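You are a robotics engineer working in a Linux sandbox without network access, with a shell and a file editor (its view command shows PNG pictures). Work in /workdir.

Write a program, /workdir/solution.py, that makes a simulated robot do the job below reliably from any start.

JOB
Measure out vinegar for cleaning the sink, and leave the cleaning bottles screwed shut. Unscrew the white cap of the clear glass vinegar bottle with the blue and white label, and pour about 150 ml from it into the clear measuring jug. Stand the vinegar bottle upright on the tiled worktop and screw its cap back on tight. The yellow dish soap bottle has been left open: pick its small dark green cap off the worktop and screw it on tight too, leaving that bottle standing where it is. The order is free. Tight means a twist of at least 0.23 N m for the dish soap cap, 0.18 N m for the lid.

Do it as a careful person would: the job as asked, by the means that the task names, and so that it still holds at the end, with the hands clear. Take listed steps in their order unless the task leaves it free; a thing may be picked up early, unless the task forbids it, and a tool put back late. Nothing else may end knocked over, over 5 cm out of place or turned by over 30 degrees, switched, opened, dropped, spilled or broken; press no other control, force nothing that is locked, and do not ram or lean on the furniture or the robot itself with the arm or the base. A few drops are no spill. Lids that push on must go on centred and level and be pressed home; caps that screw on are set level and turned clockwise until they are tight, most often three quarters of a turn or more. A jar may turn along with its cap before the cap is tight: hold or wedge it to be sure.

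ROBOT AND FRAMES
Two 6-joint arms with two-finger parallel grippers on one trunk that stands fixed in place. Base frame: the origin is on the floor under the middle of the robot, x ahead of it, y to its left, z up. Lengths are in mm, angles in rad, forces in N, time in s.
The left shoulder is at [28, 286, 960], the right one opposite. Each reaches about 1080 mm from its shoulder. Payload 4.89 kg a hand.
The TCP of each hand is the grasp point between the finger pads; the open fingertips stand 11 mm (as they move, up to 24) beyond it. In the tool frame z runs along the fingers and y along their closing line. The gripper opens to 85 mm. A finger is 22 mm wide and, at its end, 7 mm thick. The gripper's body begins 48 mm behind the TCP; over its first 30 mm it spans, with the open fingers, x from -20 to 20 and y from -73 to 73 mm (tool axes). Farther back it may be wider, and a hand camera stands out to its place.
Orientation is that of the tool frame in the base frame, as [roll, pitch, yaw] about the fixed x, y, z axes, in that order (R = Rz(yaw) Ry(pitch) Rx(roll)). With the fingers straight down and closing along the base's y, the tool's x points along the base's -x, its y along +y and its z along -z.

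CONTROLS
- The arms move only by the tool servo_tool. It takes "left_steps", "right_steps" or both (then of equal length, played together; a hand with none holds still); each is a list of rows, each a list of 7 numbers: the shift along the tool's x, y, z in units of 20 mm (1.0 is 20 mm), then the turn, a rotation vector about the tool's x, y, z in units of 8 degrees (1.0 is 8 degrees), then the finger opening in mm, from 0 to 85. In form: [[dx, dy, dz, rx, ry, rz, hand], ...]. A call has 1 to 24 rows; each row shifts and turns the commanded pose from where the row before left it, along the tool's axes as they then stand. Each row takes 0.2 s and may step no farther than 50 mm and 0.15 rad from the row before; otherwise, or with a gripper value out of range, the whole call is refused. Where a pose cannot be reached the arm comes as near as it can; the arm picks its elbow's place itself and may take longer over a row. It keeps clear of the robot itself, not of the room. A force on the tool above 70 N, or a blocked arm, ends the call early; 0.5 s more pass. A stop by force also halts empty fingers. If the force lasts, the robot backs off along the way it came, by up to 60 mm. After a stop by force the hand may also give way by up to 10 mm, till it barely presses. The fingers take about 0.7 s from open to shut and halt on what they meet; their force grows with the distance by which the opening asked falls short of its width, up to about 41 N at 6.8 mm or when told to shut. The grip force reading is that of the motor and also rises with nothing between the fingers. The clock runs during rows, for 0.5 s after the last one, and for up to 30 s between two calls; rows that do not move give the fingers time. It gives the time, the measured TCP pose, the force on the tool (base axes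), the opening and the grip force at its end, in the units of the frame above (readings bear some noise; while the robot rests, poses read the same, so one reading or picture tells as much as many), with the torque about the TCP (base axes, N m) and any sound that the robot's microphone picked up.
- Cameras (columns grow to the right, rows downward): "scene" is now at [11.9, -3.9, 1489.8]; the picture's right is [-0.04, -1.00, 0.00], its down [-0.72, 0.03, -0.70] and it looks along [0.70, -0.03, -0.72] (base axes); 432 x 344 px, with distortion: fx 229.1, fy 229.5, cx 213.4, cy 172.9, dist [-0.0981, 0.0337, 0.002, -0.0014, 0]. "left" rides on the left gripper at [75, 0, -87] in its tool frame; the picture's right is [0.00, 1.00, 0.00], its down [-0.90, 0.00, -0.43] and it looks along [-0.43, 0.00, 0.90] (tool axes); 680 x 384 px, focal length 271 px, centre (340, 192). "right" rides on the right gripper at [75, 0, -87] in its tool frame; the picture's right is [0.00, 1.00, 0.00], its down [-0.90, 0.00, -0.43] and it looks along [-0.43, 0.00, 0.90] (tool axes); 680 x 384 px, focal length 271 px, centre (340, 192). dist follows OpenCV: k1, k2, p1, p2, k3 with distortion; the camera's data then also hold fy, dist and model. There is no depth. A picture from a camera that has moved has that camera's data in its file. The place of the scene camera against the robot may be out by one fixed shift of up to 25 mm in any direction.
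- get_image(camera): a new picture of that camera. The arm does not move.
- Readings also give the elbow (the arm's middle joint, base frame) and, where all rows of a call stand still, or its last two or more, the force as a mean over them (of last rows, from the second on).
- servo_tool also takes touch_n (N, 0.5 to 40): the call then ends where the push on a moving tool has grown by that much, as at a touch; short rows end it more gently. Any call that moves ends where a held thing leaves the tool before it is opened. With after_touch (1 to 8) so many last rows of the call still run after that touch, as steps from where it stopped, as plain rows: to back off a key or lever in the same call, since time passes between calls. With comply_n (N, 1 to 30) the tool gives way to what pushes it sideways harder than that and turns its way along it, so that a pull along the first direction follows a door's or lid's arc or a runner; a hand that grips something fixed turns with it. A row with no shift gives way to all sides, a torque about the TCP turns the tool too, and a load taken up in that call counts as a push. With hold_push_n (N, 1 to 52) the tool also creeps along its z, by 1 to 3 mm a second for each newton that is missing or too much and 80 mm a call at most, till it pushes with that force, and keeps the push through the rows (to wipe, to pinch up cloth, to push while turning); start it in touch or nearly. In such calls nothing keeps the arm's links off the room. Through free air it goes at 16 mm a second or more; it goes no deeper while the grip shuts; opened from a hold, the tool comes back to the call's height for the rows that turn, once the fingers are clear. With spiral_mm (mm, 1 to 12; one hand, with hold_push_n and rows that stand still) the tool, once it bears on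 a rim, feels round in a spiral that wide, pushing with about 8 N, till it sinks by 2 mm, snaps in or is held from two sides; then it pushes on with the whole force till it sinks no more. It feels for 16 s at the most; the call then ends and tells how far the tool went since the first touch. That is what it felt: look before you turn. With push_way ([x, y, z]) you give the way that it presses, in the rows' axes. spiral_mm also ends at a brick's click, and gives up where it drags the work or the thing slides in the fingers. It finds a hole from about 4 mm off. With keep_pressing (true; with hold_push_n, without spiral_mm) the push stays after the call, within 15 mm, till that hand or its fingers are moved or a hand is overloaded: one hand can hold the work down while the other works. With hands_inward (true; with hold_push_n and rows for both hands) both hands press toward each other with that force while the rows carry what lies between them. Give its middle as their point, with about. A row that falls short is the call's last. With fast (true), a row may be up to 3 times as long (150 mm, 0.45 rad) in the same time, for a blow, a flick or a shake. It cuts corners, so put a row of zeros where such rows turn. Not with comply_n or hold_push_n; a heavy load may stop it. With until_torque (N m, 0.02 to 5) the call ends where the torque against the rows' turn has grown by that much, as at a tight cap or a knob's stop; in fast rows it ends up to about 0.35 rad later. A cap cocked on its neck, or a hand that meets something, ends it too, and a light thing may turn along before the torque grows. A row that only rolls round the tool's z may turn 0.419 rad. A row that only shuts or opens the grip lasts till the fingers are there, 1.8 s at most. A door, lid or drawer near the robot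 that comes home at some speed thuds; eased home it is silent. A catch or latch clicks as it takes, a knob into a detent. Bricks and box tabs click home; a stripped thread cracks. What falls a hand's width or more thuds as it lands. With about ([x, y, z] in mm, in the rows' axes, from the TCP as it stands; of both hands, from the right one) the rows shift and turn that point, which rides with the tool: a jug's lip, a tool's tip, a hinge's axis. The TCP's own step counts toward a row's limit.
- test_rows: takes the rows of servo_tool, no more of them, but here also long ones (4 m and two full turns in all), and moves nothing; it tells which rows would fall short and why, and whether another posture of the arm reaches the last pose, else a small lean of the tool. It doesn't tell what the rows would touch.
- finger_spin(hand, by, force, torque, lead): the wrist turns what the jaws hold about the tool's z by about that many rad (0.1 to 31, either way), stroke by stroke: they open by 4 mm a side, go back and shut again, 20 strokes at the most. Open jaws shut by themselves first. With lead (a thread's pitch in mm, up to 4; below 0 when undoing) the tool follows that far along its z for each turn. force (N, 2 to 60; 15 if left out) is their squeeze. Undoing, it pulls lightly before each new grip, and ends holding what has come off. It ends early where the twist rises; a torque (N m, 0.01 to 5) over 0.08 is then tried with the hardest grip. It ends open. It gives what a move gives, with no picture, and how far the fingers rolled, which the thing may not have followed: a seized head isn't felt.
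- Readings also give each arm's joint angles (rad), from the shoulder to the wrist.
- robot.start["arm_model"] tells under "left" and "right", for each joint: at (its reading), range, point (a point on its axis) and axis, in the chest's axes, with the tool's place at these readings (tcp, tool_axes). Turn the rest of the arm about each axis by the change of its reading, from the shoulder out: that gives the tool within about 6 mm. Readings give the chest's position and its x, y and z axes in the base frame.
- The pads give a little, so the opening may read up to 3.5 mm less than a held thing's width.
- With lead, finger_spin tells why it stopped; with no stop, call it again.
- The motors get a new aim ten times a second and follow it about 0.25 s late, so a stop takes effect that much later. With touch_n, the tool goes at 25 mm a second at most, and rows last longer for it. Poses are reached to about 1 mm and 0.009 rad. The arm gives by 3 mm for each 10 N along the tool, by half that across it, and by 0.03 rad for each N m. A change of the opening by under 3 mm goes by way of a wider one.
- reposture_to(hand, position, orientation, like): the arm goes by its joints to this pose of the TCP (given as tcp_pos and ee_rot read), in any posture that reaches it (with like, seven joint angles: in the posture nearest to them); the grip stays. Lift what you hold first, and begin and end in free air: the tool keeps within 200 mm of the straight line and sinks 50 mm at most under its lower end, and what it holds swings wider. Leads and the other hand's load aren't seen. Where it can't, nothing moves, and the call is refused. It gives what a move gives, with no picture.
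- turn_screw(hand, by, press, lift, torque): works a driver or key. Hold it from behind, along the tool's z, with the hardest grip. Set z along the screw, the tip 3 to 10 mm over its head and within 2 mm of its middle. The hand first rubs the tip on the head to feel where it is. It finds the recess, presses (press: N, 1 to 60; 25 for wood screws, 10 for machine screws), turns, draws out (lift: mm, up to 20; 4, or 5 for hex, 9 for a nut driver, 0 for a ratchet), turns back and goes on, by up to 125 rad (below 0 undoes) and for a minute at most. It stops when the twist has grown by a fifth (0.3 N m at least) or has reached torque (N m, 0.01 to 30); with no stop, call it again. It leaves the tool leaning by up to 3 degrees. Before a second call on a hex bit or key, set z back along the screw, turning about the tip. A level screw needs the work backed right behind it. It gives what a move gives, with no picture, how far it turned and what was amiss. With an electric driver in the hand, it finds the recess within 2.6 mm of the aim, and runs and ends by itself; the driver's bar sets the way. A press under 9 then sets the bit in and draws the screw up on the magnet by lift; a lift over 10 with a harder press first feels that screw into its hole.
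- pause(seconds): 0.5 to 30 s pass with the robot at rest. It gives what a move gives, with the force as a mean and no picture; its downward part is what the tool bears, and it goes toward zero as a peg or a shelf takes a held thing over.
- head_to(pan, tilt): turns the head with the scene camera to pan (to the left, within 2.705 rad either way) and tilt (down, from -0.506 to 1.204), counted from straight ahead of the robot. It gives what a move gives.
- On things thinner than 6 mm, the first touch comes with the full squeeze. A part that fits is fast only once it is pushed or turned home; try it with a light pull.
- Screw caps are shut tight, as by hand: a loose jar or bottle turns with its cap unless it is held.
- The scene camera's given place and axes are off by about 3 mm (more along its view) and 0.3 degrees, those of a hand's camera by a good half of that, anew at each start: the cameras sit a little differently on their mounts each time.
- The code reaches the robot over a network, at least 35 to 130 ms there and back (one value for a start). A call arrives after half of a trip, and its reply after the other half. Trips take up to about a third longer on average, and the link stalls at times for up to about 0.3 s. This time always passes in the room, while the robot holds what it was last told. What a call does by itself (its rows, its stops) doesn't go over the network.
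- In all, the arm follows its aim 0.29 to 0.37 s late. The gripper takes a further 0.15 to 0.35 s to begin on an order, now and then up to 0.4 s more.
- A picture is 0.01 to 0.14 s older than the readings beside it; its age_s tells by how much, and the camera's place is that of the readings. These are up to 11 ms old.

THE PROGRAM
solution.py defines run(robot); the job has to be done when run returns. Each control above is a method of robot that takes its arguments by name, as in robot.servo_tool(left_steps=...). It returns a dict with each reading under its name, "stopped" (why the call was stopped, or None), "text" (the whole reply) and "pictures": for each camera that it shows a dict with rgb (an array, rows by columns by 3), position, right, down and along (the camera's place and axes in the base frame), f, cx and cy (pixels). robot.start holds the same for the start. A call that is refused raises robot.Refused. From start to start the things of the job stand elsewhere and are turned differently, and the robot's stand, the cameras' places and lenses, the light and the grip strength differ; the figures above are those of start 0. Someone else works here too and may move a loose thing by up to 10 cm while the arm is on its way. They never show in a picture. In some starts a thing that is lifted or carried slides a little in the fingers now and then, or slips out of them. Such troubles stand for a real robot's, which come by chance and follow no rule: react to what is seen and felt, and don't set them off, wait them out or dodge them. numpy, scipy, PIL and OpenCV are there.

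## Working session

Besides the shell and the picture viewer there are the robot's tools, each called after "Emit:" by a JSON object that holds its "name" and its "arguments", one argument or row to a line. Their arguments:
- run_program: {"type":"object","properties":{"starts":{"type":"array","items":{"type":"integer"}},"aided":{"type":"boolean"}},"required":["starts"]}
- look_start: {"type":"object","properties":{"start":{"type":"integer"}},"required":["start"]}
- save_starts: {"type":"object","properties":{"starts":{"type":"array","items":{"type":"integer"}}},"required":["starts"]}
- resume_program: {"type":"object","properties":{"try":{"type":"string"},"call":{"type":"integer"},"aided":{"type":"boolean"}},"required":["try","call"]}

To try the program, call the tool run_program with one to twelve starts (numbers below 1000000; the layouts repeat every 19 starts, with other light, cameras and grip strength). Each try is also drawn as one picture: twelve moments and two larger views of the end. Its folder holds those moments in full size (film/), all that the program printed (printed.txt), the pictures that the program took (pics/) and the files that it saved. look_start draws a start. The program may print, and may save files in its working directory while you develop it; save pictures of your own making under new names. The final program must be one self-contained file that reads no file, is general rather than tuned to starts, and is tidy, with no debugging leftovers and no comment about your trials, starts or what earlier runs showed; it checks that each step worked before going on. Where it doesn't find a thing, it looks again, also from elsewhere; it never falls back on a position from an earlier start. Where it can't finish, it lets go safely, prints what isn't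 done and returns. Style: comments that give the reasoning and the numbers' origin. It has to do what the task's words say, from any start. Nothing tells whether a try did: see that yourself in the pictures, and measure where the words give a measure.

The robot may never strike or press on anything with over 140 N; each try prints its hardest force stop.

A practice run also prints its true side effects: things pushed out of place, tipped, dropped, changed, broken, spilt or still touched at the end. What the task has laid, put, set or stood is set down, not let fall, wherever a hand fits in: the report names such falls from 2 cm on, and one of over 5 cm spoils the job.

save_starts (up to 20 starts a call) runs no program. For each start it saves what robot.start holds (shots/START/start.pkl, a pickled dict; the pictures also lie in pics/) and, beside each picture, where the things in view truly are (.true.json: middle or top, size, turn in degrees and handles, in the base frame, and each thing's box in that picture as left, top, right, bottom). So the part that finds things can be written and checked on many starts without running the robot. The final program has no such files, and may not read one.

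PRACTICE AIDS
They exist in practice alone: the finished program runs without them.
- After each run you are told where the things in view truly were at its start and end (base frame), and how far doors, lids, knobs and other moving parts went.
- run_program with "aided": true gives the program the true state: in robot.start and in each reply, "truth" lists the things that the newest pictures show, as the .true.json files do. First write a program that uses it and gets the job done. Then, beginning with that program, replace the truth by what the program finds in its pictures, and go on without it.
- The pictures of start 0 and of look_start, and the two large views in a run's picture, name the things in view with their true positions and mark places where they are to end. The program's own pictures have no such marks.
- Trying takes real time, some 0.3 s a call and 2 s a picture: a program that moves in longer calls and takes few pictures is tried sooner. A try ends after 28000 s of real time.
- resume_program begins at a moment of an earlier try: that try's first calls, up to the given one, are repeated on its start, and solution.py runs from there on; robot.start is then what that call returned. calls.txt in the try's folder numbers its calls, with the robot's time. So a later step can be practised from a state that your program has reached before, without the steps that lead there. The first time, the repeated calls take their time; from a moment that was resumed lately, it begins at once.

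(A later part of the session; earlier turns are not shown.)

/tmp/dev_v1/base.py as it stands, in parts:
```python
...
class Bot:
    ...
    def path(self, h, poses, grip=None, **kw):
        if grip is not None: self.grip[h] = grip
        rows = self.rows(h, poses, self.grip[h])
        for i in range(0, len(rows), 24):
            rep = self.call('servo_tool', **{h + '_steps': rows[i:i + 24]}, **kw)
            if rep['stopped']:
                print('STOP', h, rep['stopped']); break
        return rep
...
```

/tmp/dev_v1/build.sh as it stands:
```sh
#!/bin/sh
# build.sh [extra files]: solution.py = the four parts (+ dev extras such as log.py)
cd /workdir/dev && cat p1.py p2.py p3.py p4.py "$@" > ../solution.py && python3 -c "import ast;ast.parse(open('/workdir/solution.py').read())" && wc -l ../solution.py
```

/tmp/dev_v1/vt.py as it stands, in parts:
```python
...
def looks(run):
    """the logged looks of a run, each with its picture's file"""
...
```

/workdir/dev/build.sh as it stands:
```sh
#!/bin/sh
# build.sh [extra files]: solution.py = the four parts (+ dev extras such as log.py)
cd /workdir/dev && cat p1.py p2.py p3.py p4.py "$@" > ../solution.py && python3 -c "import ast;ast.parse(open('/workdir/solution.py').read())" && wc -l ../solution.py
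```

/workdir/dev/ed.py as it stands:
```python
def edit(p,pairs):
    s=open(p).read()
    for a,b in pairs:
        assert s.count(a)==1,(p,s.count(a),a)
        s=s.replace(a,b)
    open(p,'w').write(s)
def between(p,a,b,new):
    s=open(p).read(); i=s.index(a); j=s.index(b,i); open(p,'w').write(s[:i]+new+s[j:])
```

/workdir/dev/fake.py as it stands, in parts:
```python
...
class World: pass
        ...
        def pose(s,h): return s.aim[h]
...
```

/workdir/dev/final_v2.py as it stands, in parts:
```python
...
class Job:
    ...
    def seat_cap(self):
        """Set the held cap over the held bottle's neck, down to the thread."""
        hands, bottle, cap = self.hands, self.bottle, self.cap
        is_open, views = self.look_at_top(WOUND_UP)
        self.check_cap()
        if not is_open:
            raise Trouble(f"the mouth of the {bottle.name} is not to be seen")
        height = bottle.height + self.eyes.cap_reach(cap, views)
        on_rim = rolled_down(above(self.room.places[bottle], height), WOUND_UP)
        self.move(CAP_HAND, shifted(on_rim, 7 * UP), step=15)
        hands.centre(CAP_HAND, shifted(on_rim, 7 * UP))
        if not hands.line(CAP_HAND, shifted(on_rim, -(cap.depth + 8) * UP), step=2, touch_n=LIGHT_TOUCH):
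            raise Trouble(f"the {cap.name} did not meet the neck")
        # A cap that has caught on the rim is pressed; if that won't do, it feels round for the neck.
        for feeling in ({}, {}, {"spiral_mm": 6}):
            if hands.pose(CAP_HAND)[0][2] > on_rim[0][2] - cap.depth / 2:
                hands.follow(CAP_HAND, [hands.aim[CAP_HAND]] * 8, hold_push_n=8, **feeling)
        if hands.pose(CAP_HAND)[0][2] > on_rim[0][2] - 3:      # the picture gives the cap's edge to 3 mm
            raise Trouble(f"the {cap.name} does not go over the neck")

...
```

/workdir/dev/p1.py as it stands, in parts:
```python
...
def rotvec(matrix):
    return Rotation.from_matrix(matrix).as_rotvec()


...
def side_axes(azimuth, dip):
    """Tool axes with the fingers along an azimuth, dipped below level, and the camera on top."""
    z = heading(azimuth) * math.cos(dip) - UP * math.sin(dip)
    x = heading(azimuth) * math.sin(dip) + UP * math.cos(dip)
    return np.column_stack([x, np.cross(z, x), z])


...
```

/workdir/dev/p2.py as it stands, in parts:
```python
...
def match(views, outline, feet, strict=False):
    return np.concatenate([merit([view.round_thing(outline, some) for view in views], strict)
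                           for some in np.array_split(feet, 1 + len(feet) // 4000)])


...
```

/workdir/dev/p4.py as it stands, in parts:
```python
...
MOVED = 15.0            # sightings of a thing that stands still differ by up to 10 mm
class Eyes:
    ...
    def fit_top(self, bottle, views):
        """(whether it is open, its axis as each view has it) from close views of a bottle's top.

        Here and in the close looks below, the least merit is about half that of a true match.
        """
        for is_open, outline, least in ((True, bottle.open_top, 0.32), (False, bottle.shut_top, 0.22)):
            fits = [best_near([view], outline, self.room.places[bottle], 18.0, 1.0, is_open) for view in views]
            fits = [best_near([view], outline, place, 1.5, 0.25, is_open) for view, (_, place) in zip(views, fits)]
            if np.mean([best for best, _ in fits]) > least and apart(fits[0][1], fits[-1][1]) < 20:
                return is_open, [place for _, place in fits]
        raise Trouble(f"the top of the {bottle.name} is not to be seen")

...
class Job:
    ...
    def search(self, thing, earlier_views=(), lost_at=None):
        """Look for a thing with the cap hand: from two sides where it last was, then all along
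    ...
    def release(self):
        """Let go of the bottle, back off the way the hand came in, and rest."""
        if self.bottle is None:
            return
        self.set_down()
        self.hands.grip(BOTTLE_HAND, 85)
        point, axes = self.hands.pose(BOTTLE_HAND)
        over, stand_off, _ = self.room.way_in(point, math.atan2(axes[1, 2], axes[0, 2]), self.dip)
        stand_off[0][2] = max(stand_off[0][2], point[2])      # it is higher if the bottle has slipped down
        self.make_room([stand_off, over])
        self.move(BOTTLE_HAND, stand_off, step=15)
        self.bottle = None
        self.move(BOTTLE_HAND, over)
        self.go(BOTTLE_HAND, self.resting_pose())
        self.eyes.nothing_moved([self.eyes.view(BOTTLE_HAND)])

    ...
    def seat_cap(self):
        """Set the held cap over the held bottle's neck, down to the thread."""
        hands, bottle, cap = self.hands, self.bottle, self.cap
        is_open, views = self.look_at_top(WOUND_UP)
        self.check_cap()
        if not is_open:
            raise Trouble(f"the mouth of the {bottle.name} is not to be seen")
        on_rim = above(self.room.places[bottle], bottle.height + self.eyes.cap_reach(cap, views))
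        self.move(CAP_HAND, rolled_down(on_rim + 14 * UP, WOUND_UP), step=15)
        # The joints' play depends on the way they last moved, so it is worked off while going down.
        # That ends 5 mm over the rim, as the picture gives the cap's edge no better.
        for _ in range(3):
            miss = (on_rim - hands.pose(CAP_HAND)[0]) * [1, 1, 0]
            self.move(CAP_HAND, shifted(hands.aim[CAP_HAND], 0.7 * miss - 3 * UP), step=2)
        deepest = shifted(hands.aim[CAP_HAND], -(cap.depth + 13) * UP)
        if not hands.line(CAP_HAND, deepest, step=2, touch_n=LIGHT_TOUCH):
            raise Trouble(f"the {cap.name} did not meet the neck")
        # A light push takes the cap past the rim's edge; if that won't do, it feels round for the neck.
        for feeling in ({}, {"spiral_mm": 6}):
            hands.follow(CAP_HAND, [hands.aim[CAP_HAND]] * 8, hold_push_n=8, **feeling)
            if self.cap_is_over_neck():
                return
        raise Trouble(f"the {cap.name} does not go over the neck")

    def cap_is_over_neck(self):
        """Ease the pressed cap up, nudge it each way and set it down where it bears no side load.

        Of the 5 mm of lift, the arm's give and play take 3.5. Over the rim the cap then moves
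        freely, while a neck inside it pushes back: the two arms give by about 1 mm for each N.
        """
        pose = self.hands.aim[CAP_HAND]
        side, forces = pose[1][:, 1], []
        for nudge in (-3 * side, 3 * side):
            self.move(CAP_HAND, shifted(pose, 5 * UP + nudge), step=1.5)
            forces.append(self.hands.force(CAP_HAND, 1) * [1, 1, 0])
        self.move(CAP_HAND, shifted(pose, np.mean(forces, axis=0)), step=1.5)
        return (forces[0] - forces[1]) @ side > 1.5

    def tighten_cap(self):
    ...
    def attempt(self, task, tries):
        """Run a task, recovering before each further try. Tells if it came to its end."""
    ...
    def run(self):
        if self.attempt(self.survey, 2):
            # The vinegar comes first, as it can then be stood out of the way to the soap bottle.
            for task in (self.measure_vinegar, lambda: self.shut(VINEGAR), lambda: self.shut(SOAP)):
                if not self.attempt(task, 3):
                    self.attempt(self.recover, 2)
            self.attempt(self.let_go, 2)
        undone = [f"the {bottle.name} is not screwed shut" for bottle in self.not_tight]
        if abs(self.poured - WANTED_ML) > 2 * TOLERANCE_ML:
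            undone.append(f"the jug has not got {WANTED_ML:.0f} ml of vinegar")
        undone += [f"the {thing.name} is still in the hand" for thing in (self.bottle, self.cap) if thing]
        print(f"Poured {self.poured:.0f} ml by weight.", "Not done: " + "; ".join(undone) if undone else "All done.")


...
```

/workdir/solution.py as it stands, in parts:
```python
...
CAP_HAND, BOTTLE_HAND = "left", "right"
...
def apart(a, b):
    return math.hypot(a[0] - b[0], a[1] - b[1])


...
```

```bash
cd /workdir && python3 - <<'E'
import json,os,numpy as np
fs=sorted(f for f in os.listdir('runs/040_start164/pics') if f.endswith('.png'))
L=[json.loads(l) for l in open('runs/040_start164/looks.jsonl')]
print(len(fs),len(L),fs[:5])
fs=fs[-len(L):]
for f,d in zip(fs,L):
    if 250<d['n']<420:
        c=d['truth']['dish soap cap']; b=d['truth']['dish soap bottle']; p,R=map(np.array,d['pose']['left'])
        print(f,d['n'],d['tag'][:8],p,d['pose']['right'][0],'cap',(R.T@(c['centre']-p)).round(1),c['tilt'],b['centre'],b['tilt'],d['width']['left'])
E
```

```text
78 75 ['000_left.png', '000_right.png', '000_scene.png', '002_left.png', '008_right.png']
293_left.png 255 seat_cap [ 767.6  268.6 1101.2] [767.4, 266.0, 985.4] cap [ 0.2 -0.4 14.2] 0 [768.0, 269.0, 996.0] 0 26.3
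297_left.png 259 seat_cap [ 767.2  271.2 1164.3] [767.4, 265.7, 984.7] cap [ 0.  -0.2 14.3] 0 [768.0, 269.0, 996.0] 0 26.3
301_left.png 262 seat_cap [ 767.7  271.7 1163.1] [767.4, 265.7, 984.7] cap [ 0.2 -0.5 14.1] 1 [768.0, 269.0, 996.0] 0 26.3
313_left.png 274 seat_cap [ 769.9  265.9 1110.9] [767.5, 266.1, 984.7] cap [ 0.  -0.1 13.9] 0 [768.0, 269.0, 996.0] 0 26.3
325_right.png 285 recover [ 770.7  267.7 1173.9] [447.8, -229.3, 1269.5] cap [ 0.4 -0.2 13.9] 1 [768.0, 269.0, 996.0] 0 26.3
334_left.png 293 pick_up_ [ 625.   255.  1191.5] [447.9, -229.3, 1269.5] cap [ -1.4   0.7 280.5] 0 [768.0, 269.0, 996.0] 0 55.4
336_left.png 295 pick_up_ [628.8 254.2 965. ] [447.9, -229.3, 1269.5] cap [ 2.   1.6 54. ] 0 [768.0, 269.0, 996.0] 0 55.4
344_right.png 303 grasp_di [589.4 358.3 967.1] [733.5, 129.8, 1205.8] cap [ 0.3 -0.3 25.1] 0 [768.0, 269.0, 996.0] 0 26.7
345_left.png 304 grasp_di [589.4 358.3 967.1] [733.5, 129.8, 1205.8] cap [ 0.3 -0.3 25.1] 0 [768.0, 269.0, 996.0] 0 26.7
347_right.png 306 grasp_di [589.5 358.4 967.1] [740.3, 158.2, 1005.9] cap [ 0.5 -0.4 25.1] 0 [768.0, 269.0, 996.0] 0 26.7
357_left.png 315 seat_cap [ 769.7  261.7 1164. ] [771.0, 262.9, 983.5] cap [ 0.7 -0.  25. ] 0 [773.0, 269.0, 996.0] 0 26.7
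360_left.png 318 seat_cap [ 770.9  263.2 1163.9] [771.0, 262.9, 983.5] cap [ 0.2 -0.  25.9] 0 [773.0, 269.0, 996.0] 0 26.7
373_left.png 330 seat_cap [ 772.2  268.3 1112.5] [771.0, 262.5, 983.4] cap [-0.1  0.4 25.5] 0 [773.0, 269.0, 996.0] 0 26.7
377_left.png 334 seat_cap [ 774.6  267.8 1159.9] [771.0, 262.6, 983.2] cap [-0.2  0.5 24.9] 0 [773.0, 269.0, 996.0] 0 26.7
380_left.png 337 seat_cap [ 774.1  267.2 1159.4] [771.1, 262.6, 983.2] cap [ 0.1  0.1 25.4] 0 [773.0, 269.0, 996.0] 0 26.7
384_left.png 341 seat_cap [ 785.7  268.9 1159.8] [771.1, 262.6, 983.2] cap [ 0.5 -0.1 24.8] 1 [773.0, 269.0, 996.0] 0 26.7
388_left.png 344 seat_cap [ 785.4  268.4 1159.3] [771.1, 262.6, 983.2] cap [-0.1  0.3 25.3] 0 [773.0, 269.0, 996.0] 0 26.7
392_left.png 348 seat_cap [ 787.9  265.8 1157.7] [771.1, 262.6, 983.2] cap [-0.1  0.4 25.7] 1 [773.0, 269.0, 996.0] 0 26.7
395_left.png 351 seat_cap [ 787.   266.1 1159.2] [771.1, 262.6, 983.2] cap [ 0.  -0.1 25.2] 0 [773.0, 269.0, 996.0] 0 26.7
403_right.png 359 recover [ 787.8  266.8 1205.2] [448.4, -232.7, 1271.1] cap [ 0.1 -0.5 25.2] 0 [773.0, 269.0, 996.0] 0 26.7
412_left.png 367 pick_up_ [ 695.4  149.2 1195.9] [448.4, -232.7, 1271.1] cap [  2.9  -1.7 284.9] 0 [773.0, 269.0, 996.0] 0 54.8
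414_left.png 369 pick_up_ [704.7 149.8 964.8] [448.5, -232.6, 1271.1] cap [11.4 -3.4 53.8] 0 [773.0, 269.0, 996.0] 0 54.8
424_right.png 379 grasp_di [590.7 255.3 962.5] [733.8, 129.9, 1203.5] cap [ 9.8  0.1 16.5] 1 [773.0, 269.0, 996.0] 0 26.4
425_left.png 380 grasp_di [590.7 255.3 962.5] [733.8, 129.9, 1203.5] cap [ 9.8  0.1 16.5] 1 [773.0, 269.0, 996.0] 0 26.4
427_right.png 382 grasp_di [590.7 255.4 962.5] [738.6, 158.0, 1005.0] cap [ 9.8  0.  16.5] 1 [773.0, 269.0, 996.0] 0 26.4
437_left.png 391 seat_cap [ 775.5  260.6 1165.9] [775.0, 259.3, 984.7] cap [ 9.6 -0.1 16.9] 1 [778.0, 268.0, 996.0] 0 26.4
440_left.png 394 seat_cap [ 774.7  259.3 1165.2] [775.0, 259.3, 984.7] cap [ 9.3 -0.1 17.2] 1 [778.0, 268.0, 996.0] 0 26.4
444_left.png 398 seat_cap [ 775.2  258.5 1164.7] [775.0, 259.4, 984.7] cap [ 9.3  0.2 16.7] 1 [778.0, 268.0, 996.0] 0 26.4
447_left.png 401 seat_cap [ 774.8  259.2 1165. ] [775.0, 259.4, 984.7] cap [ 9.2 -0.2 17. ] 1 [778.0, 268.0, 996.0] 0 26.4
452_left.png 405 seat_cap [ 774.8  258.4 1165.8] [775.0, 259.4, 984.7] cap [ 9.9  0.1 16.8] 1 [778.0, 268.0, 996.0] 0 26.4
455_left.png 408 seat_cap [ 775.1  258.8 1165.5] [775.0, 259.4, 984.7] cap [10.1  0.  16.5] 1 [778.0, 268.0, 996.0] 0 26.4
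459_left.png 412 seat_cap [ 775.1  258.3 1164.9] [775.0, 259.4, 984.7] cap [ 9.3  0.4 16.9] 1 [778.0, 268.0, 996.0] 0 26.4
462_left.png 415 seat_cap [ 776.2  258.9 1165. ] [775.0, 259.4, 984.7] cap [10.1  0.2 17. ] 1 [778.0, 268.0, 996.0] 0 26.4
```

```bash
cd /workdir && python3 - <<'E'
import json,glob,re,numpy as np
for r in sorted(glob.glob('runs/019*')+glob.glob('runs/027*')+glob.glob('runs/039*')):
    try: L=[json.loads(l) for l in open(r+'/looks.jsonl')]
    except Exception as e: continue
    out=[]
    for i,d in enumerate(L):
        if d['tag'].startswith('grasp') and d['cam']=='right' and d['pose']['right'][0][2]<1050:
            name=d['tag'][6:]
            m=re.search(r'loc %d %s 1 True \S+ \[ *(\S+) +(\S+) *\]'%(d['n'],name),open(r+'/printed.txt').read())
            nx=L[i+1]
            if m: out.append((np.array(nx['pose']['right'][0])-[float(m[1]),float(m[2]),985]).round(1).tolist())
    print(r[5:],out)
# merits of top fits
rows=[]
for r in sorted(glob.glob('runs/0[1-4]*/printed.txt')):
    if r<'runs/015': continue
    for l in open(r):
        m=re.match(r'   top (.*) (True|False) (\[\[.*?\]\]) .*?(\[\[.*\]\])$',l.strip('\n'))
        if m:
            P=np.array(eval(m[3])); M=eval(m[4][m[4].rindex('[[') :])
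            rows.append((m[1],m[2],len(P),np.linalg.norm(P[0]-P[-1]),min(M[0 if m[2]=='True' else 1]),max(M[0]) if m[2]=='False' else 0,r))
for key in sorted({x[:3] for x in rows}):
    s=[x for x in rows if x[:3]==key]
    print(key,len(s),'apart',np.sort([x[3] for x in s])[-6:].round(1),'min merit',np.sort([x[4] for x in s])[:8],'false open',np.sort([x[5] for x in s])[-4:])
E
```

```text
019_start105 []
019_start112 []
019_start113 []
019_start114 []
019_start115 []
019_start116 []
019_start117 []
019_start118 []
019_start124 []
019_start127 []
019_start128 []
019_start130 []
027_start150 [[1.8, -2.6, 0.9], [-251.6, -278.4, 285.6], [0.8, -1.0, 0.8], [-0.3, 1.0, 2.8], [0.2, 1.1, 1.7], [0.4, 1.3, 0.3]]
027_start152 [[0.9, -0.5, 0.7], [-188.4, -199.9, 285.9], [0.0, -0.6, 0.4], [-1.2, 0.0, 2.6], [-0.2, -0.4, -0.4]]
027_start155 [[-1.1, -0.1, 0.7], [-162.6, -166.8, 285.5], [1.5, 0.6, 0.8], [0.0, 0.8, 0.7], [-0.6, -1.4, 1.6], [-0.2, -1.0, -1.1], [-1.7, -2.3, -1.1]]
039_start150 [[0.9, -2.0, 0.5], [1.0, -3.0, 1.9]]
039_start152 [[1.6, -2.0, 0.6], [2.3, -2.8, -0.6]]
039_start157 [[-0.3, -1.2, -0.4]]
039_start164 [[1.6, 0.4, -1.5], [5.3, -0.9, -0.2]]
039_start168 [[0.2, 0.2, 1.5], [1.8, -1.6, 2.2]]
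039_start170 [[-0.5, -1.1, -0.9], [-0.6, -2.5, -0.2]]
('dish soap bottle', 'False', 1) 46 apart [0. 0. 0. 0. 0. 0.] min merit [0.59 0.59 0.6  0.61 0.62 0.63 0.63 0.64] false open [0.05 0.06 0.1  0.14]
('dish soap bottle', 'False', 2) 1 apart [4.] min merit [0.68] false open [0.16]
('dish soap bottle', 'True', 2) 81 apart [ 1.8  1.8  1.8  2.1  3.4 18.9] min merit [0.15 0.17 0.18 0.4  0.47 0.56 0.62 0.62] false open [0 0 0 0]
('vinegar bottle', 'False', 1) 47 apart [0. 0. 0. 0. 0. 0.] min merit [0.48 0.5  0.53 0.53 0.53 0.53 0.53 0.53] false open [0.16 0.16 0.17 0.17]
('vinegar bottle', 'False', 2) 58 apart [5.  5.  7.  7.6 7.6 7.6] min merit [0.32 0.33 0.34 0.35 0.37 0.4  0.42 0.42] false open [0.14 0.14 0.14 0.15]
('vinegar bottle', 'True', 2) 91 apart [1.4 1.6 1.8 2.2 2.7 3.8] min merit [0.32 0.35 0.36 0.36 0.36 0.36 0.37 0.38] false open [0 0 0 0]
```

```bash
cd /workdir && python3 - <<'E'
import json,glob,re,numpy as np
exec(open('dev/p1.py').read())
for r in sorted(glob.glob('runs/040*')+glob.glob('runs/027*')):
    L=[json.loads(l) for l in open(r+'/looks.jsonl')]
    front=float(re.search(r'worktop (\S+)',open(r+'/printed.txt').read())[1])
    print(r)
    for d in L:
        p,R=map(np.array,d['pose']['right'])
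        if d['cam']=='right' and abs(p[1]+230)<20 and p[2]>1250:
            print('   ',d['n'],(p-[front-50,-230,1270]).round(1),rotvec(R@side_axes(-.1,.5).T).round(3))
E
```

```text
runs/027_start150
    7 [-0.2  0.   0.5] [0.002 0.001 0.002]
    38 [-1.3 -1.7 -1. ] [ 0.004 -0.005 -0.003]
    58 [0.  0.1 0.6] [ 0.001  0.001 -0.002]
    152 [-0.7  0.4  3.3] [ 0.    -0.002  0.001]
    212 [0.8 0.3 0.1] [ 0.001 -0.006 -0.002]
    275 [-1.9  3.3  1.8] [-0.004 -0.004 -0.006]
    319 [-1.2  2.7  4.7] [-0.005  0.001 -0.007]
runs/027_start152
    7 [ 0.6 -0.3  0. ] [0.001 0.001 0.002]
    38 [ 0.5  0.5 -0.1] [ 0.003  0.001 -0.   ]
    58 [-0.6  1.4  0.9] [-0.001 -0.004 -0.001]
    142 [-0.6  0.1  0.1] [ 0.002 -0.001 -0.004]
    201 [ 0.7 -0.5 -1.3] [ 0.002 -0.004  0.002]
    263 [-2.2  2.2 -0.1] [-0.     0.003 -0.004]
runs/027_start155
    7 [ 0.3 -0.8 -0.3] [-0.002 -0.001 -0.004]
    40 [-1.3  0.1 -0.2] [ 0.002 -0.004  0.001]
    60 [ 0.9 -0.1  0.5] [-0.003  0.001  0.006]
    124 [ 0.7 -0.2  1.4] [0.002 0.001 0.002]
    164 [-3.4  1.1 -0.9] [ 0.006  0.    -0.002]
    230 [ 1.9  0.2 -0.8] [-0.002 -0.002  0.004]
    291 [-2.4  2.9 -0.7] [ 0.002  0.005 -0.009]
    336 [-1.8 -1.3  0.8] [-0.002  0.006 -0.015]
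runs/040_start150
    7 [ 0.   0.2 -0.2] [-0.001  0.001  0.001]
    168 [1.8 3.  6.4] [-0.01   0.016 -0.004]
    291 [-0.6  2.1  3.3] [-0.005  0.017 -0.01 ]
runs/040_start152
    7 [0.3 0.2 0.1] [ 0.006 -0.002  0.003]
    166 [-1.9  4.9  5.2] [-0.014  0.    -0.005]
    302 [-2.9  6.1  4.2] [-0.003  0.001 -0.007]
runs/040_start157
    7 [ 0.1  0.  -0.1] [-0.006 -0.004 -0.005]
    166 [-2.9  0.4 -1.6] [ 0.003 -0.002 -0.002]
    258 [-8.7 -2.3  2.8] [ 0.013 -0.025 -0.002]
    393 [-12.1   3.9   6.3] [ 0.008 -0.024 -0.009]
runs/040_start164
    7 [ 0.7  0.4 -0.3] [-0.003 -0.003  0.   ]
    161 [-0.2 -0.3  0.1] [ 0.002 -0.004 -0.005]
    285 [-2.2  0.7 -0.5] [-0.004 -0.004 -0.006]
    359 [-1.6 -2.7  1.1] [-0.006 -0.004 -0.005]
    423 [-1.9 -1.6  1.5] [-0.005 -0.006 -0.002]
runs/040_start168
    7 [-0.5  0.  -0.6] [ 0.003 -0.    -0.001]
    168 [0.2 2.2 0.2] [ 0.003  0.002 -0.008]
    292 [-3.3  0.8  0.2] [ 0.003  0.012 -0.012]
runs/040_start170
    7 [-0.2  0.   0. ] [ 0.002 -0.001  0.001]
    164 [-3.3  4.3  4.7] [-0.011 -0.     0.   ]
    282 [-0.9  3.   5.8] [-0.001 -0.004 -0.004]
```

```bash
cd /workdir && python3 - <<'E'
import sys; sys.path.insert(0,'dev')
from ed import *
edit('dev/p4.py',[
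('''        freely, while a neck inside it pushes back: the two arms give by about 1 mm for each N.
''','''        freely, while a neck inside it resists both ways: the two arms give by about 1 mm for each N.
'''),
('''        return (forces[0] - forces[1]) @ side > 1.5
''','''        return np.linalg.norm(forces, axis=1).min() > 0.7      # five times the noise
'''),
('''        for feeling in ({}, {"spiral_mm": 6}):''','''        for feeling in ({}, {}, {"spiral_mm": 6}):'''),
('''        # A light push takes the cap past the rim's edge; if that won't do, it feels round for the neck.''',
 '''        # A light push takes the cap past the rim's edge; if two won't do, it feels round for the neck.'''),
('''        for is_open, outline, least in ((True, bottle.open_top, 0.32), (False, bottle.shut_top, 0.22)):''',
 '''        for is_open, outline in ((True, bottle.open_top), (False, bottle.shut_top)):'''),
('''            if np.mean([best for best, _ in fits]) > least and apart(fits[0][1], fits[-1][1]) < 20:''',
 '''            if min(best for best, _ in fits) > 0.25 and apart(fits[0][1], fits[-1][1]) < MOVED:'''),
('''        point, axes = self.hands.pose(BOTTLE_HAND)
        over, stand_off, _ =''','''        # Under the other hand's work, the commanded pose may have crept by some mm.
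        point, axes = self.hands.aim[BOTTLE_HAND] = self.hands.pose(BOTTLE_HAND)
        over, stand_off, _ ='''),
('if not self.attempt(task, 3):','if not self.attempt(task, 4):'),
])
E
export OMP_NUM_THREADS=1; nproc; (for k in 0 1 2; do timeout 500 python3 dev/fake.py plain $k 19 3 > /tmp/f$k.txt & done; wait); cat /tmp/f?.txt | sort -n | cut -c1-150; dev/build.sh; awk 'length>120' solution.py; cp solution.py dev/final_v3.py
```

```text
1
0 ok  holds 2 carry 1897 cpu 4 (9, 'attempt/<lambda>/shut/seat_cap/line') (29, 'h2/hold/grasp/move/line') [] []
1 ok  holds 2 carry 1646 cpu 6 (26, 'attempt/<lambda>/shut/seat_cap/line') (31, 'trial/run/attempt/measure_vinegar/pour') [] []
2 ok  holds 2 carry 1618 cpu 5 (9, 'run/attempt/<lambda>/shut/tighten_cap') (31, 'trial/run/attempt/measure_vinegar/pour') [] []
3 ok  holds 3 carry 2147 cpu 5 (9, 'run/attempt/<lambda>/shut/tighten_cap') (31, 'trial/run/attempt/measure_vinegar/pour') [] []
4 ok  holds 2 carry 1926 cpu 5 (4, 'shut/tighten_cap/rise/move/line') (31, 'trial/run/attempt/measure_vinegar/pour') [] []
5 ok  holds 3 carry 2155 cpu 8 (9, 'run/attempt/<lambda>/shut/tighten_cap') (31, 'trial/run/attempt/measure_vinegar/pour') [] []
6 ok  holds 2 carry 1905 cpu 5 (7, 'shut/tighten_cap/rise/move/line') (31, 'trial/run/attempt/measure_vinegar/pour') [] []
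7 ok  holds 2 carry 1916 cpu 5 (26, 'run/attempt/<lambda>/shut/tighten_cap') (31, 'trial/run/attempt/measure_vinegar/pour') [] []
8 ok  holds 2 carry 1932 cpu 7 (4, 'run/attempt/<lambda>/shut/tighten_cap') (31, 'trial/run/attempt/measure_vinegar/pour') [] []
9 ok  holds 2 carry 1688 cpu 6 (9, 'run/attempt/<lambda>/shut/tighten_cap') (31, 'trial/run/attempt/measure_vinegar/pour') [] []
10 ok  holds 2 carry 1561 cpu 5 (9, 'run/attempt/<lambda>/shut/tighten_cap') (31, 'trial/run/attempt/measure_vinegar/pour') [] []
11 ok  holds 2 carry 1775 cpu 5 (25, 'shut/tighten_cap/rise/move/line') (28, '<lambda>/shut/h2/hold/grasp') [] []
12 ok  holds 2 carry 1630 cpu 4 (26, 'run/attempt/<lambda>/shut/tighten_cap') (31, 'trial/run/attempt/measure_vinegar/pour') [] []
13 ok  holds 2 carry 1847 cpu 6 (5, 'shut/tighten_cap/rise/move/line') (31, 'trial/run/attempt/measure_vinegar/pour') [] []
14 ok  holds 2 carry 1734 cpu 5 (9, 'run/attempt/<lambda>/shut/tighten_cap') (31, 'trial/run/attempt/measure_vinegar/pour') [] []
15 ok  holds 3 carry 2385 cpu 6 (9, 'run/attempt/<lambda>/shut/tighten_cap') (30, 'grasp/go/make_room/go_to_first/go') [] []
16 ok  holds 2 carry 1834 cpu 5 (23, 'shut/tighten_cap/rise/move/line') (14, 'attempt/measure_vinegar/h2/hold/grasp') [] []
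17 ok  holds 2 carry 1835 cpu 4 (5, 'run/attempt/<lambda>/shut/tighten_cap') (31, 'trial/run/attempt/measure_vinegar/pour') [] []
18 ok  holds 2 carry 2183 cpu 4 (9, 'run/attempt/<lambda>/shut/tighten_cap') (31, '<lambda>/shut/seat_cap/look_at_top/go') [] []
1507 ../solution.py
```

Emit:
{"name": "run_program", "arguments": {
  "starts": [174,175,176,177,178,179,180,181,182,183,184,185]
}}

```text
start 174: the program ran to its end; ended at 616 s after 190 calls; force stops 0; side effects: none; picture: runs/041_start174/film.png
truly, at the start (base frame, mm): vinegar bottle middle [508.0, -66.0, 1019.0], turned -142.0 degrees; measuring jug middle [490.0, -277.0, 975.0], turned 74.0 degrees; tiled worktop top [770.0, -80.0, 903.0], turned -90.0 degrees; dish soap bottle middle [612.0, 56.0, 996.0], turned -141.0 degrees; lid middle [508.0, -66.0, 1130.0], turned -142.0 degrees; dish soap cap middle [480.0, 150.0, 911.0], turned -90.0 degrees
truly, at the end (base frame, mm): vinegar bottle middle [589.0, 257.0, 1019.0], turned -138.0 degrees; measuring jug middle [490.0, -277.0, 975.0], turned 74.0 degrees; tiled worktop top [770.0, -80.0, 903.0], turned -90.0 degrees; dish soap bottle middle [612.0, 55.0, 996.0], turned -142.0 degrees; lid middle [589.0, 257.0, 1130.0], turned -84.0 degrees; kettle lid middle [796.0, 494.0, 1118.0], turned to -0.0 degrees (shut 0.0, open 82.0); kettle switch middle [722.0, 412.0, 941.0], turned to 0.0 degrees (shut 0.0, open 14.0); dish soap cap middle [612.0, 55.0, 1084.0], turned 134.0 degrees; kettle middle [805.0, 467.0, 1017.0], turned -70.0 degrees; kettle base middle [794.0, 497.0, 914.0], turned -70.0 degrees
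truly, parts that move: kettle switch turns from 0 (shut) to 14 (open) degrees: 0 at the start, 0 to 0 on the way, 0 at the end; kettle lid turns from 0 (shut) to 82 (open) degrees: -0 at the start, -0 to -0 on the way, -0 at the end; left low cupboard door turns from 0 (shut) to 108 (open) degrees: 0 at the start, 0 to 0 on the way, 0 at the end; food waste caddy lid turns from 0 (shut) to 108 (open) degrees: -0 at the start, -0 to -0 on the way, -0 at the end
Poured 143 ml by weight. All done.

start 175: the program ran to its end; ended at 578 s after 177 calls; force stops 0; side effects: none; picture: runs/041_start175/film.png
truly, at the start (base frame, mm): vinegar bottle middle [600.0, -49.0, 1019.0], turned 29.0 degrees; measuring jug middle [575.0, -340.0, 975.0], turned 67.0 degrees; tiled worktop top [820.0, -30.0, 903.0], turned -90.0 degrees; dish soap bottle middle [719.0, 195.0, 996.0], turned 125.0 degrees; lid middle [600.0, -49.0, 1130.0], turned 29.0 degrees; dish soap cap middle [530.0, 200.0, 911.0], turned -90.0 degrees
truly, at the end (base frame, mm): vinegar bottle middle [602.0, -49.0, 1019.0], turned 28.0 degrees; measuring jug middle [575.0, -340.0, 975.0], turned 67.0 degrees; tiled worktop top [820.0, -30.0, 903.0], turned -90.0 degrees; dish soap bottle middle [719.0, 193.0, 996.0], turned 124.0 degrees; kettle lid middle [846.0, 544.0, 1118.0], turned to -0.0 degrees (shut 0.0, open 82.0); dish soap cap middle [719.0, 193.0, 1084.0], turned 145.0 degrees; lid middle [602.0, -49.0, 1131.0], turned 55.0 degrees; kettle switch middle [772.0, 462.0, 941.0], turned to 0.0 degrees (shut 0.0, open 14.0); kettle middle [855.0, 517.0, 1017.0], turned -70.0 degrees; kettle base middle [844.0, 547.0, 914.0], turned -70.0 degrees
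truly, parts that move: kettle switch turns from 0 (shut) to 14 (open) degrees: 0 at the start, 0 to 0 on the way, 0 at the end; kettle lid turns from 0 (shut) to 82 (open) degrees: -0 at the start, -0 to -0 on the way, -0 at the end; food waste caddy lid turns from 0 (shut) to 108 (open) degrees: -0 at the start, -0 to -0 on the way, -0 at the end
Poured 154 ml by weight. All done.

start 176: the program ran to its end; ended at 731 s after 244 calls; force stops 0; side effects: none; picture: runs/041_start176/film.png
truly, at the start (base frame, mm): vinegar bottle middle [563.0, 29.0, 1019.0], turned 133.0 degrees; measuring jug middle [500.0, -349.0, 975.0], turned -103.0 degrees; tiled worktop top [770.0, -80.0, 903.0], turned -90.0 degrees; dish soap bottle middle [672.0, 68.0, 996.0], turned 97.0 degrees; lid middle [563.0, 29.0, 1130.0], turned 133.0 degrees; dish soap cap middle [480.0, 150.0, 911.0], turned -90.0 degrees
truly, at the end (base frame, mm): vinegar bottle middle [593.0, 257.0, 1019.0], turned 137.0 degrees; measuring jug middle [500.0, -349.0, 975.0], turned -103.0 degrees; tiled worktop top [770.0, -80.0, 903.0], turned -90.0 degrees; dish soap bottle middle [672.0, 68.0, 996.0], turned 97.0 degrees; lid middle [593.0, 257.0, 1131.0], turned -177.0 degrees; kettle lid middle [796.0, 494.0, 1118.0], turned to -0.0 degrees (shut 0.0, open 82.0); kettle switch middle [722.0, 412.0, 941.0], turned to 0.0 degrees (shut 0.0, open 14.0); kettle middle [805.0, 467.0, 1017.0], turned -70.0 degrees; dish soap cap middle [672.0, 68.0, 1084.0], turned 152.0 degrees; kettle base middle [794.0, 497.0, 914.0], turned -70.0 degrees
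truly, parts that move: kettle lid turns from 0 (shut) to 82 (open) degrees: -0 at the start, -0 to -0 on the way, -0 at the end; kettle switch turns from 0 (shut) to 14 (open) degrees: 0 at the start, 0 to 0 on the way, 0 at the end; left low cupboard door turns from 0 (shut) to 108 (open) degrees: 0 at the start, 0 to 0 on the way, 0 at the end; food waste caddy lid turns from 0 (shut) to 108 (open) degrees: -0 at the start, -0 to -0 on the way, -0 at the end
Trouble: the vinegar bottle has slipped from the hand
Poured 147 ml by weight. All done.

start 177: the program ran to its end; ended at 596 s after 188 calls; force stops 0; side effects: none; picture: runs/041_start177/film.png
truly, at the start (base frame, mm): vinegar bottle middle [514.0, -85.0, 1019.0], turned 104.0 degrees; measuring jug middle [486.0, -301.0, 975.0], turned -122.0 degrees; tiled worktop top [770.0, -30.0, 903.0], turned -90.0 degrees; dish soap bottle middle [656.0, 110.0, 996.0], turned -26.0 degrees; lid middle [514.0, -85.0, 1130.0], turned 104.0 degrees; dish soap cap middle [480.0, 200.0, 911.0], turned -90.0 degrees
truly, at the end (base frame, mm): vinegar bottle middle [552.0, -96.0, 1019.0], turned 83.0 degrees; measuring jug middle [486.0, -301.0, 975.0], turned -122.0 degrees; tiled worktop top [770.0, -30.0, 903.0], turned -90.0 degrees; dish soap bottle middle [656.0, 109.0, 996.0], turned -28.0 degrees; lid middle [552.0, -96.0, 1131.0], turned -48.0 degrees; kettle lid middle [796.0, 544.0, 1118.0], turned to -0.0 degrees (shut 0.0, open 82.0); kettle switch middle [722.0, 462.0, 941.0], turned to 0.0 degrees (shut 0.0, open 14.0); kettle middle [805.0, 517.0, 1017.0], turned -70.0 degrees; dish soap cap middle [656.0, 109.0, 1084.0], turned 138.0 degrees; kettle base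 middle [794.0, 547.0, 914.0], turned -70.0 degrees
truly, parts that move: kettle switch turns from 0 (shut) to 14 (open) degrees: 0 at the start, 0 to 0 on the way, 0 at the end; kettle lid turns from 0 (shut) to 82 (open) degrees: -0 at the start, -0 to -0 on the way, -0 at the end; food waste caddy lid turns from 0 (shut) to 108 (open) degrees: -0 at the start, -0 to -0 on the way, -0 at the end
Poured 142 ml by weight. All done.

start 178: the program ran to its end; ended at 590 s after 188 calls; force stops 0; side effects: none; picture: runs/041_start178/film.png
truly, at the start (base frame, mm): vinegar bottle middle [627.0, 161.0, 1019.0], turned 174.0 degrees; measuring jug middle [572.0, -245.0, 975.0], turned -105.0 degrees; tiled worktop top [820.0, 20.0, 903.0], turned -90.0 degrees; dish soap bottle middle [679.0, 393.0, 996.0], turned -63.0 degrees; lid middle [627.0, 161.0, 1130.0], turned 174.0 degrees
truly, at the end (base frame, mm): vinegar bottle middle [646.0, 45.0, 1019.0], turned 172.0 degrees; measuring jug middle [572.0, -245.0, 975.0], turned -105.0 degrees; tiled worktop top [820.0, 20.0, 903.0], turned -90.0 degrees; dish soap bottle middle [679.0, 394.0, 996.0], turned -63.0 degrees; dish soap cap middle [679.0, 394.0, 1084.0], turned 174.0 degrees; kettle lid middle [846.0, 594.0, 1118.0], turned to -0.0 degrees (shut 0.0, open 82.0); kettle switch middle [772.0, 512.0, 941.0], turned to 0.0 degrees (shut 0.0, open 14.0); kettle middle [855.0, 567.0, 1017.0], turned -70.0 degrees; lid middle [646.0, 45.0, 1131.0], turned -162.0 degrees; kettle base middle [844.0, 597.0, 914.0], turned -70.0 degrees
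truly, parts that move: kettle lid turns from 0 (shut) to 82 (open) degrees: -0 at the start, -0 to -0 on the way, -0 at the end; kettle switch turns from 0 (shut) to 14 (open) degrees: 0 at the start, 0 to 0 on the way, 0 at the end; food waste caddy lid turns from 0 (shut) to 108 (open) degrees: -0 at the start, -0 to -0 on the way, -0 at the end
Poured 141 ml by weight. All done.

start 179: the program ran to its end; ended at 588 s after 185 calls; force stops 0; side effects: none; picture: runs/041_start179/film.png
truly, at the start (base frame, mm): vinegar bottle middle [505.0, 131.0, 1019.0], turned -51.0 degrees; measuring jug middle [458.0, -203.0, 975.0], turned -106.0 degrees; tiled worktop top [770.0, 20.0, 903.0], turned -90.0 degrees; dish soap bottle middle [631.0, 166.0, 996.0], turned -147.0 degrees; lid middle [505.0, 131.0, 1130.0], turned -51.0 degrees; dish soap cap middle [480.0, 250.0, 911.0], turned -90.0 degrees
truly, at the end (base frame, mm): vinegar bottle middle [592.0, 9.0, 1019.0], turned -73.0 degrees; measuring jug middle [458.0, -203.0, 975.0], turned -106.0 degrees; tiled worktop top [770.0, 20.0, 903.0], turned -90.0 degrees; dish soap bottle middle [632.0, 166.0, 996.0], turned -148.0 degrees; kettle lid middle [796.0, 594.0, 1118.0], turned to -0.0 degrees (shut 0.0, open 82.0); kettle switch middle [722.0, 512.0, 941.0], turned to 0.0 degrees (shut 0.0, open 14.0); dish soap cap middle [632.0, 166.0, 1084.0], turned 135.0 degrees; kettle middle [805.0, 567.0, 1017.0], turned -70.0 degrees; lid middle [592.0, 9.0, 1131.0], turned -34.0 degrees; kettle base middle [794.0, 597.0, 914.0], turned -70.0 degrees
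truly, parts that move: kettle lid turns from 0 (shut) to 82 (open) degrees: -0 at the start, -0 to -0 on the way, -0 at the end; kettle switch turns from 0 (shut) to 14 (open) degrees: 0 at the start, 0 to 0 on the way, 0 at the end; left low cupboard door turns from 0 (shut) to 108 (open) degrees: 0 at the start, 0 to 0 on the way, 0 at the end; food waste caddy lid turns from 0 (shut) to 108 (open) degrees: -0 at the start, -0 to -0 on the way, -0 at the end
Poured 141 ml by weight. All done.

start 180: the program ran to its end; ended at 580 s after 176 calls; force stops 0; side effects: none; picture: runs/041_start180/film.png
truly, at the start (base frame, mm): vinegar bottle middle [554.0, 16.0, 1019.0], turned 41.0 degrees; measuring jug middle [523.0, -327.0, 975.0], turned -2.0 degrees; tiled worktop top [770.0, 20.0, 903.0], turned -90.0 degrees; dish soap bottle middle [589.0, 337.0, 996.0], turned -105.0 degrees; lid middle [554.0, 16.0, 1130.0], turned 41.0 degrees; dish soap cap middle [480.0, 250.0, 911.0], turned -90.0 degrees
truly, at the end (base frame, mm): vinegar bottle middle [559.0, 15.0, 1019.0], turned 43.0 degrees; measuring jug middle [523.0, -327.0, 975.0], turned -2.0 degrees; tiled worktop top [770.0, 20.0, 903.0], turned -90.0 degrees; dish soap bottle middle [588.0, 338.0, 996.0], turned -103.0 degrees; dish soap cap middle [588.0, 338.0, 1084.0], turned 157.0 degrees; kettle lid middle [796.0, 594.0, 1118.0], turned to -0.0 degrees (shut 0.0, open 82.0); kettle switch middle [722.0, 512.0, 941.0], turned to 0.0 degrees (shut 0.0, open 14.0); lid middle [559.0, 15.0, 1131.0], turned 71.0 degrees; kettle middle [805.0, 567.0, 1017.0], turned -70.0 degrees; kettle base middle [794.0, 597.0, 914.0], turned -70.0 degrees
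truly, parts that move: kettle switch turns from 0 (shut) to 14 (open) degrees: 0 at the start, 0 to 0 on the way, 0 at the end; food waste caddy lid turns from 0 (shut) to 108 (open) degrees: -0 at the start, -0 to -0 on the way, -0 at the end; kettle lid turns from 0 (shut) to 82 (open) degrees: -0 at the start, -0 to -0 on the way, -0 at the end
Poured 148 ml by weight. All done.

start 181: the program ran to its end; ended at 615 s after 186 calls; force stops 0; side effects: none; picture: runs/041_start181/film.png
truly, at the start (base frame, mm): vinegar bottle middle [590.0, 83.0, 1019.0], turned 8.0 degrees; measuring jug middle [547.0, -364.0, 975.0], turned 78.0 degrees; tiled worktop top [820.0, -30.0, 903.0], turned -90.0 degrees; dish soap bottle middle [725.0, 143.0, 996.0], turned -78.0 degrees; lid middle [590.0, 83.0, 1130.0], turned 8.0 degrees; dish soap cap middle [530.0, 200.0, 911.0], turned -90.0 degrees
truly, at the end (base frame, mm): vinegar bottle middle [541.0, 44.0, 1019.0], turned 7.0 degrees; measuring jug middle [547.0, -364.0, 975.0], turned 78.0 degrees; tiled worktop top [820.0, -30.0, 903.0], turned -90.0 degrees; dish soap bottle middle [727.0, 143.0, 996.0], turned -79.0 degrees; kettle lid middle [846.0, 544.0, 1118.0], turned to -0.0 degrees (shut 0.0, open 82.0); kettle switch middle [772.0, 462.0, 941.0], turned to 0.0 degrees (shut 0.0, open 14.0); lid middle [541.0, 44.0, 1131.0], turned 27.0 degrees; dish soap cap middle [727.0, 143.0, 1084.0], turned 156.0 degrees; kettle middle [855.0, 517.0, 1017.0], turned -70.0 degrees; kettle base middle [844.0, 547.0, 914.0], turned -70.0 degrees
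truly, parts that move: kettle lid turns from 0 (shut) to 82 (open) degrees: -0 at the start, -0 to -0 on the way, -0 at the end; kettle switch turns from 0 (shut) to 14 (open) degrees: 0 at the start, 0 to 0 on the way, 0 at the end; food waste caddy lid turns from 0 (shut) to 108 (open) degrees: -0 at the start, -0 to -0 on the way, -0 at the end
Poured 148 ml by weight. All done.

start 182: the program ran to its end; ended at 574 s after 171 calls; force stops 0; side effects: none; picture: runs/041_start182/film.png
truly, at the start (base frame, mm): vinegar bottle middle [595.0, 166.0, 1019.0], turned 131.0 degrees; measuring jug middle [566.0, -224.0, 975.0], turned 60.0 degrees; tiled worktop top [870.0, 20.0, 903.0], turned -90.0 degrees; dish soap bottle middle [728.0, 330.0, 996.0], turned -33.0 degrees; lid middle [595.0, 166.0, 1130.0], turned 131.0 degrees
truly, at the end (base frame, mm): vinegar bottle middle [697.0, 80.0, 1019.0], turned 133.0 degrees; measuring jug middle [566.0, -224.0, 975.0], turned 60.0 degrees; tiled worktop top [870.0, 20.0, 903.0], turned -90.0 degrees; dish soap bottle middle [728.0, 330.0, 996.0], turned -33.0 degrees; dish soap cap middle [728.0, 330.0, 1084.0], turned 167.0 degrees; kettle lid middle [896.0, 594.0, 1118.0], turned to -0.0 degrees (shut 0.0, open 82.0); kettle switch middle [822.0, 512.0, 941.0], turned to 0.0 degrees (shut 0.0, open 14.0); kettle middle [905.0, 567.0, 1017.0], turned -70.0 degrees; lid middle [697.0, 80.0, 1131.0], turned 176.0 degrees; kettle base middle [894.0, 597.0, 914.0], turned -70.0 degrees
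truly, parts that move: kettle lid turns from 0 (shut) to 82 (open) degrees: -0 at the start, -0 to -0 on the way, -0 at the end; kettle switch turns from 0 (shut) to 14 (open) degrees: 0 at the start, 0 to 0 on the way, 0 at the end; food waste caddy lid turns from 0 (shut) to 108 (open) degrees: -0 at the start, -0 to -0 on the way, -0 at the end
Poured 153 ml by weight. All done.

start 183: the program ran to its end; ended at 555 s after 181 calls; force stops 0; side effects: none; picture: runs/041_start183/film.png
truly, at the start (base frame, mm): vinegar bottle middle [623.0, -3.0, 1019.0], turned 164.0 degrees; measuring jug middle [591.0, -424.0, 975.0], turned -168.0 degrees; tiled worktop top [870.0, -80.0, 903.0], turned -90.0 degrees; dish soap bottle middle [765.0, 270.0, 996.0], turned -93.0 degrees; lid middle [623.0, -3.0, 1130.0], turned 164.0 degrees; dish soap cap middle [580.0, 150.0, 911.0], turned -90.0 degrees
truly, at the end (base frame, mm): vinegar bottle middle [626.0, -24.0, 1019.0], turned 163.0 degrees; measuring jug middle [591.0, -424.0, 975.0], turned -168.0 degrees; tiled worktop top [870.0, -80.0, 903.0], turned -90.0 degrees; dish soap bottle middle [766.0, 269.0, 996.0], turned -92.0 degrees; dish soap cap middle [766.0, 269.0, 1084.0], turned 168.0 degrees; kettle lid middle [896.0, 494.0, 1118.0], turned to -0.0 degrees (shut 0.0, open 82.0); lid middle [626.0, -24.0, 1131.0], turned -154.0 degrees; kettle switch middle [822.0, 412.0, 941.0], turned to 0.0 degrees (shut 0.0, open 14.0); kettle middle [905.0, 467.0, 1017.0], turned -70.0 degrees; kettle base middle [894.0, 497.0, 914.0], turned -70.0 degrees
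truly, parts that move: kettle switch turns from 0 (shut) to 14 (open) degrees: 0 at the start, 0 to 0 on the way, 0 at the end; kettle lid turns from 0 (shut) to 82 (open) degrees: -0 at the start, -0 to -0 on the way, -0 at the end
Poured 147 ml by weight. All done.

start 184: the program ran to its end; ended at 660 s after 195 calls; force stops 0; side effects: none; picture: runs/041_start184/film.png
truly, at the start (base frame, mm): vinegar bottle middle [655.0, -17.0, 1019.0], turned -113.0 degrees; measuring jug middle [545.0, -449.0, 975.0], turned -178.0 degrees; tiled worktop top [820.0, -30.0, 903.0], turned -90.0 degrees; dish soap bottle middle [763.0, 228.0, 996.0], turned 169.0 degrees; lid middle [655.0, -17.0, 1130.0], turned -113.0 degrees; dish soap cap middle [530.0, 200.0, 911.0], turned -90.0 degrees
truly, at the end (base frame, mm): vinegar bottle middle [612.0, -60.0, 1019.0], turned -107.0 degrees; measuring jug middle [545.0, -449.0, 975.0], turned -178.0 degrees; tiled worktop top [820.0, -30.0, 903.0], turned -90.0 degrees; dish soap bottle middle [762.0, 228.0, 996.0], turned 168.0 degrees; kettle lid middle [846.0, 544.0, 1118.0], turned to -0.0 degrees (shut 0.0, open 82.0); dish soap cap middle [762.0, 228.0, 1084.0], turned 150.0 degrees; lid middle [612.0, -60.0, 1131.0], turned -85.0 degrees; kettle switch middle [772.0, 462.0, 941.0], turned to 0.0 degrees (shut 0.0, open 14.0); kettle middle [855.0, 517.0, 1017.0], turned -70.0 degrees; kettle base middle [844.0, 547.0, 914.0], turned -70.0 degrees
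truly, parts that move: food waste caddy lid turns from 0 (shut) to 108 (open) degrees: -0 at the start, -0 to -0 on the way, -0 at the end; kettle switch turns from 0 (shut) to 14 (open) degrees: 0 at the start, 0 to 0 on the way, 0 at the end; kettle lid turns from 0 (shut) to 82 (open) degrees: -0 at the start, -0 to -0 on the way, -0 at the end; top drawer slides from 0 (shut) to 640 (open) mm: 0 at the start, 0 to 0 on the way, 0 at the end
Poured 156 ml by weight. All done.

start 185: the program ran to its end; ended at 643 s after 189 calls; force stops 0; side effects: none; picture: runs/041_start185/film.png
truly, at the start (base frame, mm): vinegar bottle middle [524.0, -10.0, 1019.0], turned -97.0 degrees; measuring jug middle [547.0, -460.0, 975.0], turned -165.0 degrees; tiled worktop top [770.0, -30.0, 903.0], turned -90.0 degrees; dish soap bottle middle [690.0, 146.0, 996.0], turned -46.0 degrees; lid middle [524.0, -10.0, 1130.0], turned -97.0 degrees; dish soap cap middle [480.0, 200.0, 911.0], turned -90.0 degrees
truly, at the end (base frame, mm): vinegar bottle middle [495.0, -24.0, 1019.0], turned -99.0 degrees; measuring jug middle [547.0, -460.0, 975.0], turned -165.0 degrees; tiled worktop top [770.0, -30.0, 903.0], turned -90.0 degrees; dish soap bottle middle [690.0, 146.0, 996.0], turned -47.0 degrees; lid middle [495.0, -24.0, 1131.0], turned -61.0 degrees; kettle lid middle [796.0, 544.0, 1118.0], turned to -0.0 degrees (shut 0.0, open 82.0); kettle switch middle [722.0, 462.0, 941.0], turned to 0.0 degrees (shut 0.0, open 14.0); dish soap cap middle [690.0, 146.0, 1084.0], turned 141.0 degrees; kettle middle [805.0, 517.0, 1017.0], turned -70.0 degrees; kettle base middle [794.0, 547.0, 914.0], turned -70.0 degrees
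truly, parts that move: kettle switch turns from 0 (shut) to 14 (open) degrees: 0 at the start, 0 to 0 on the way, 0 at the end; kettle lid turns from 0 (shut) to 82 (open) degrees: -0 at the start, -0 to -0 on the way, -0 at the end; food waste caddy lid turns from 0 (shut) to 108 (open) degrees: -0 at the start, -0 to -0 on the way, -0 at the end; top drawer slides from 0 (shut) to 640 (open) mm: 0 at the start, 0 to 0 on the way, 0 at the end
Poured 151 ml by weight. All done.
```

```bash
cd /workdir; for r in runs/041*; do echo "$r: $(cat $r/printed.txt | tr '\n' ' ')"; done
```

```text
runs/041_start174: Poured 143 ml by weight. All done. 
runs/041_start175: Poured 154 ml by weight. All done. 
runs/041_start176: Trouble: the vinegar bottle has slipped from the hand Poured 147 ml by weight. All done. 
runs/041_start177: Poured 142 ml by weight. All done. 
runs/041_start178: Poured 141 ml by weight. All done. 
runs/041_start179: Poured 141 ml by weight. All done. 
runs/041_start180: Poured 148 ml by weight. All done. 
runs/041_start181: Poured 148 ml by weight. All done. 
runs/041_start182: Poured 153 ml by weight. All done. 
runs/041_start183: Poured 147 ml by weight. All done. 
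runs/041_start184: Poured 156 ml by weight. All done. 
runs/041_start185: Poured 151 ml by weight. All done. 
```

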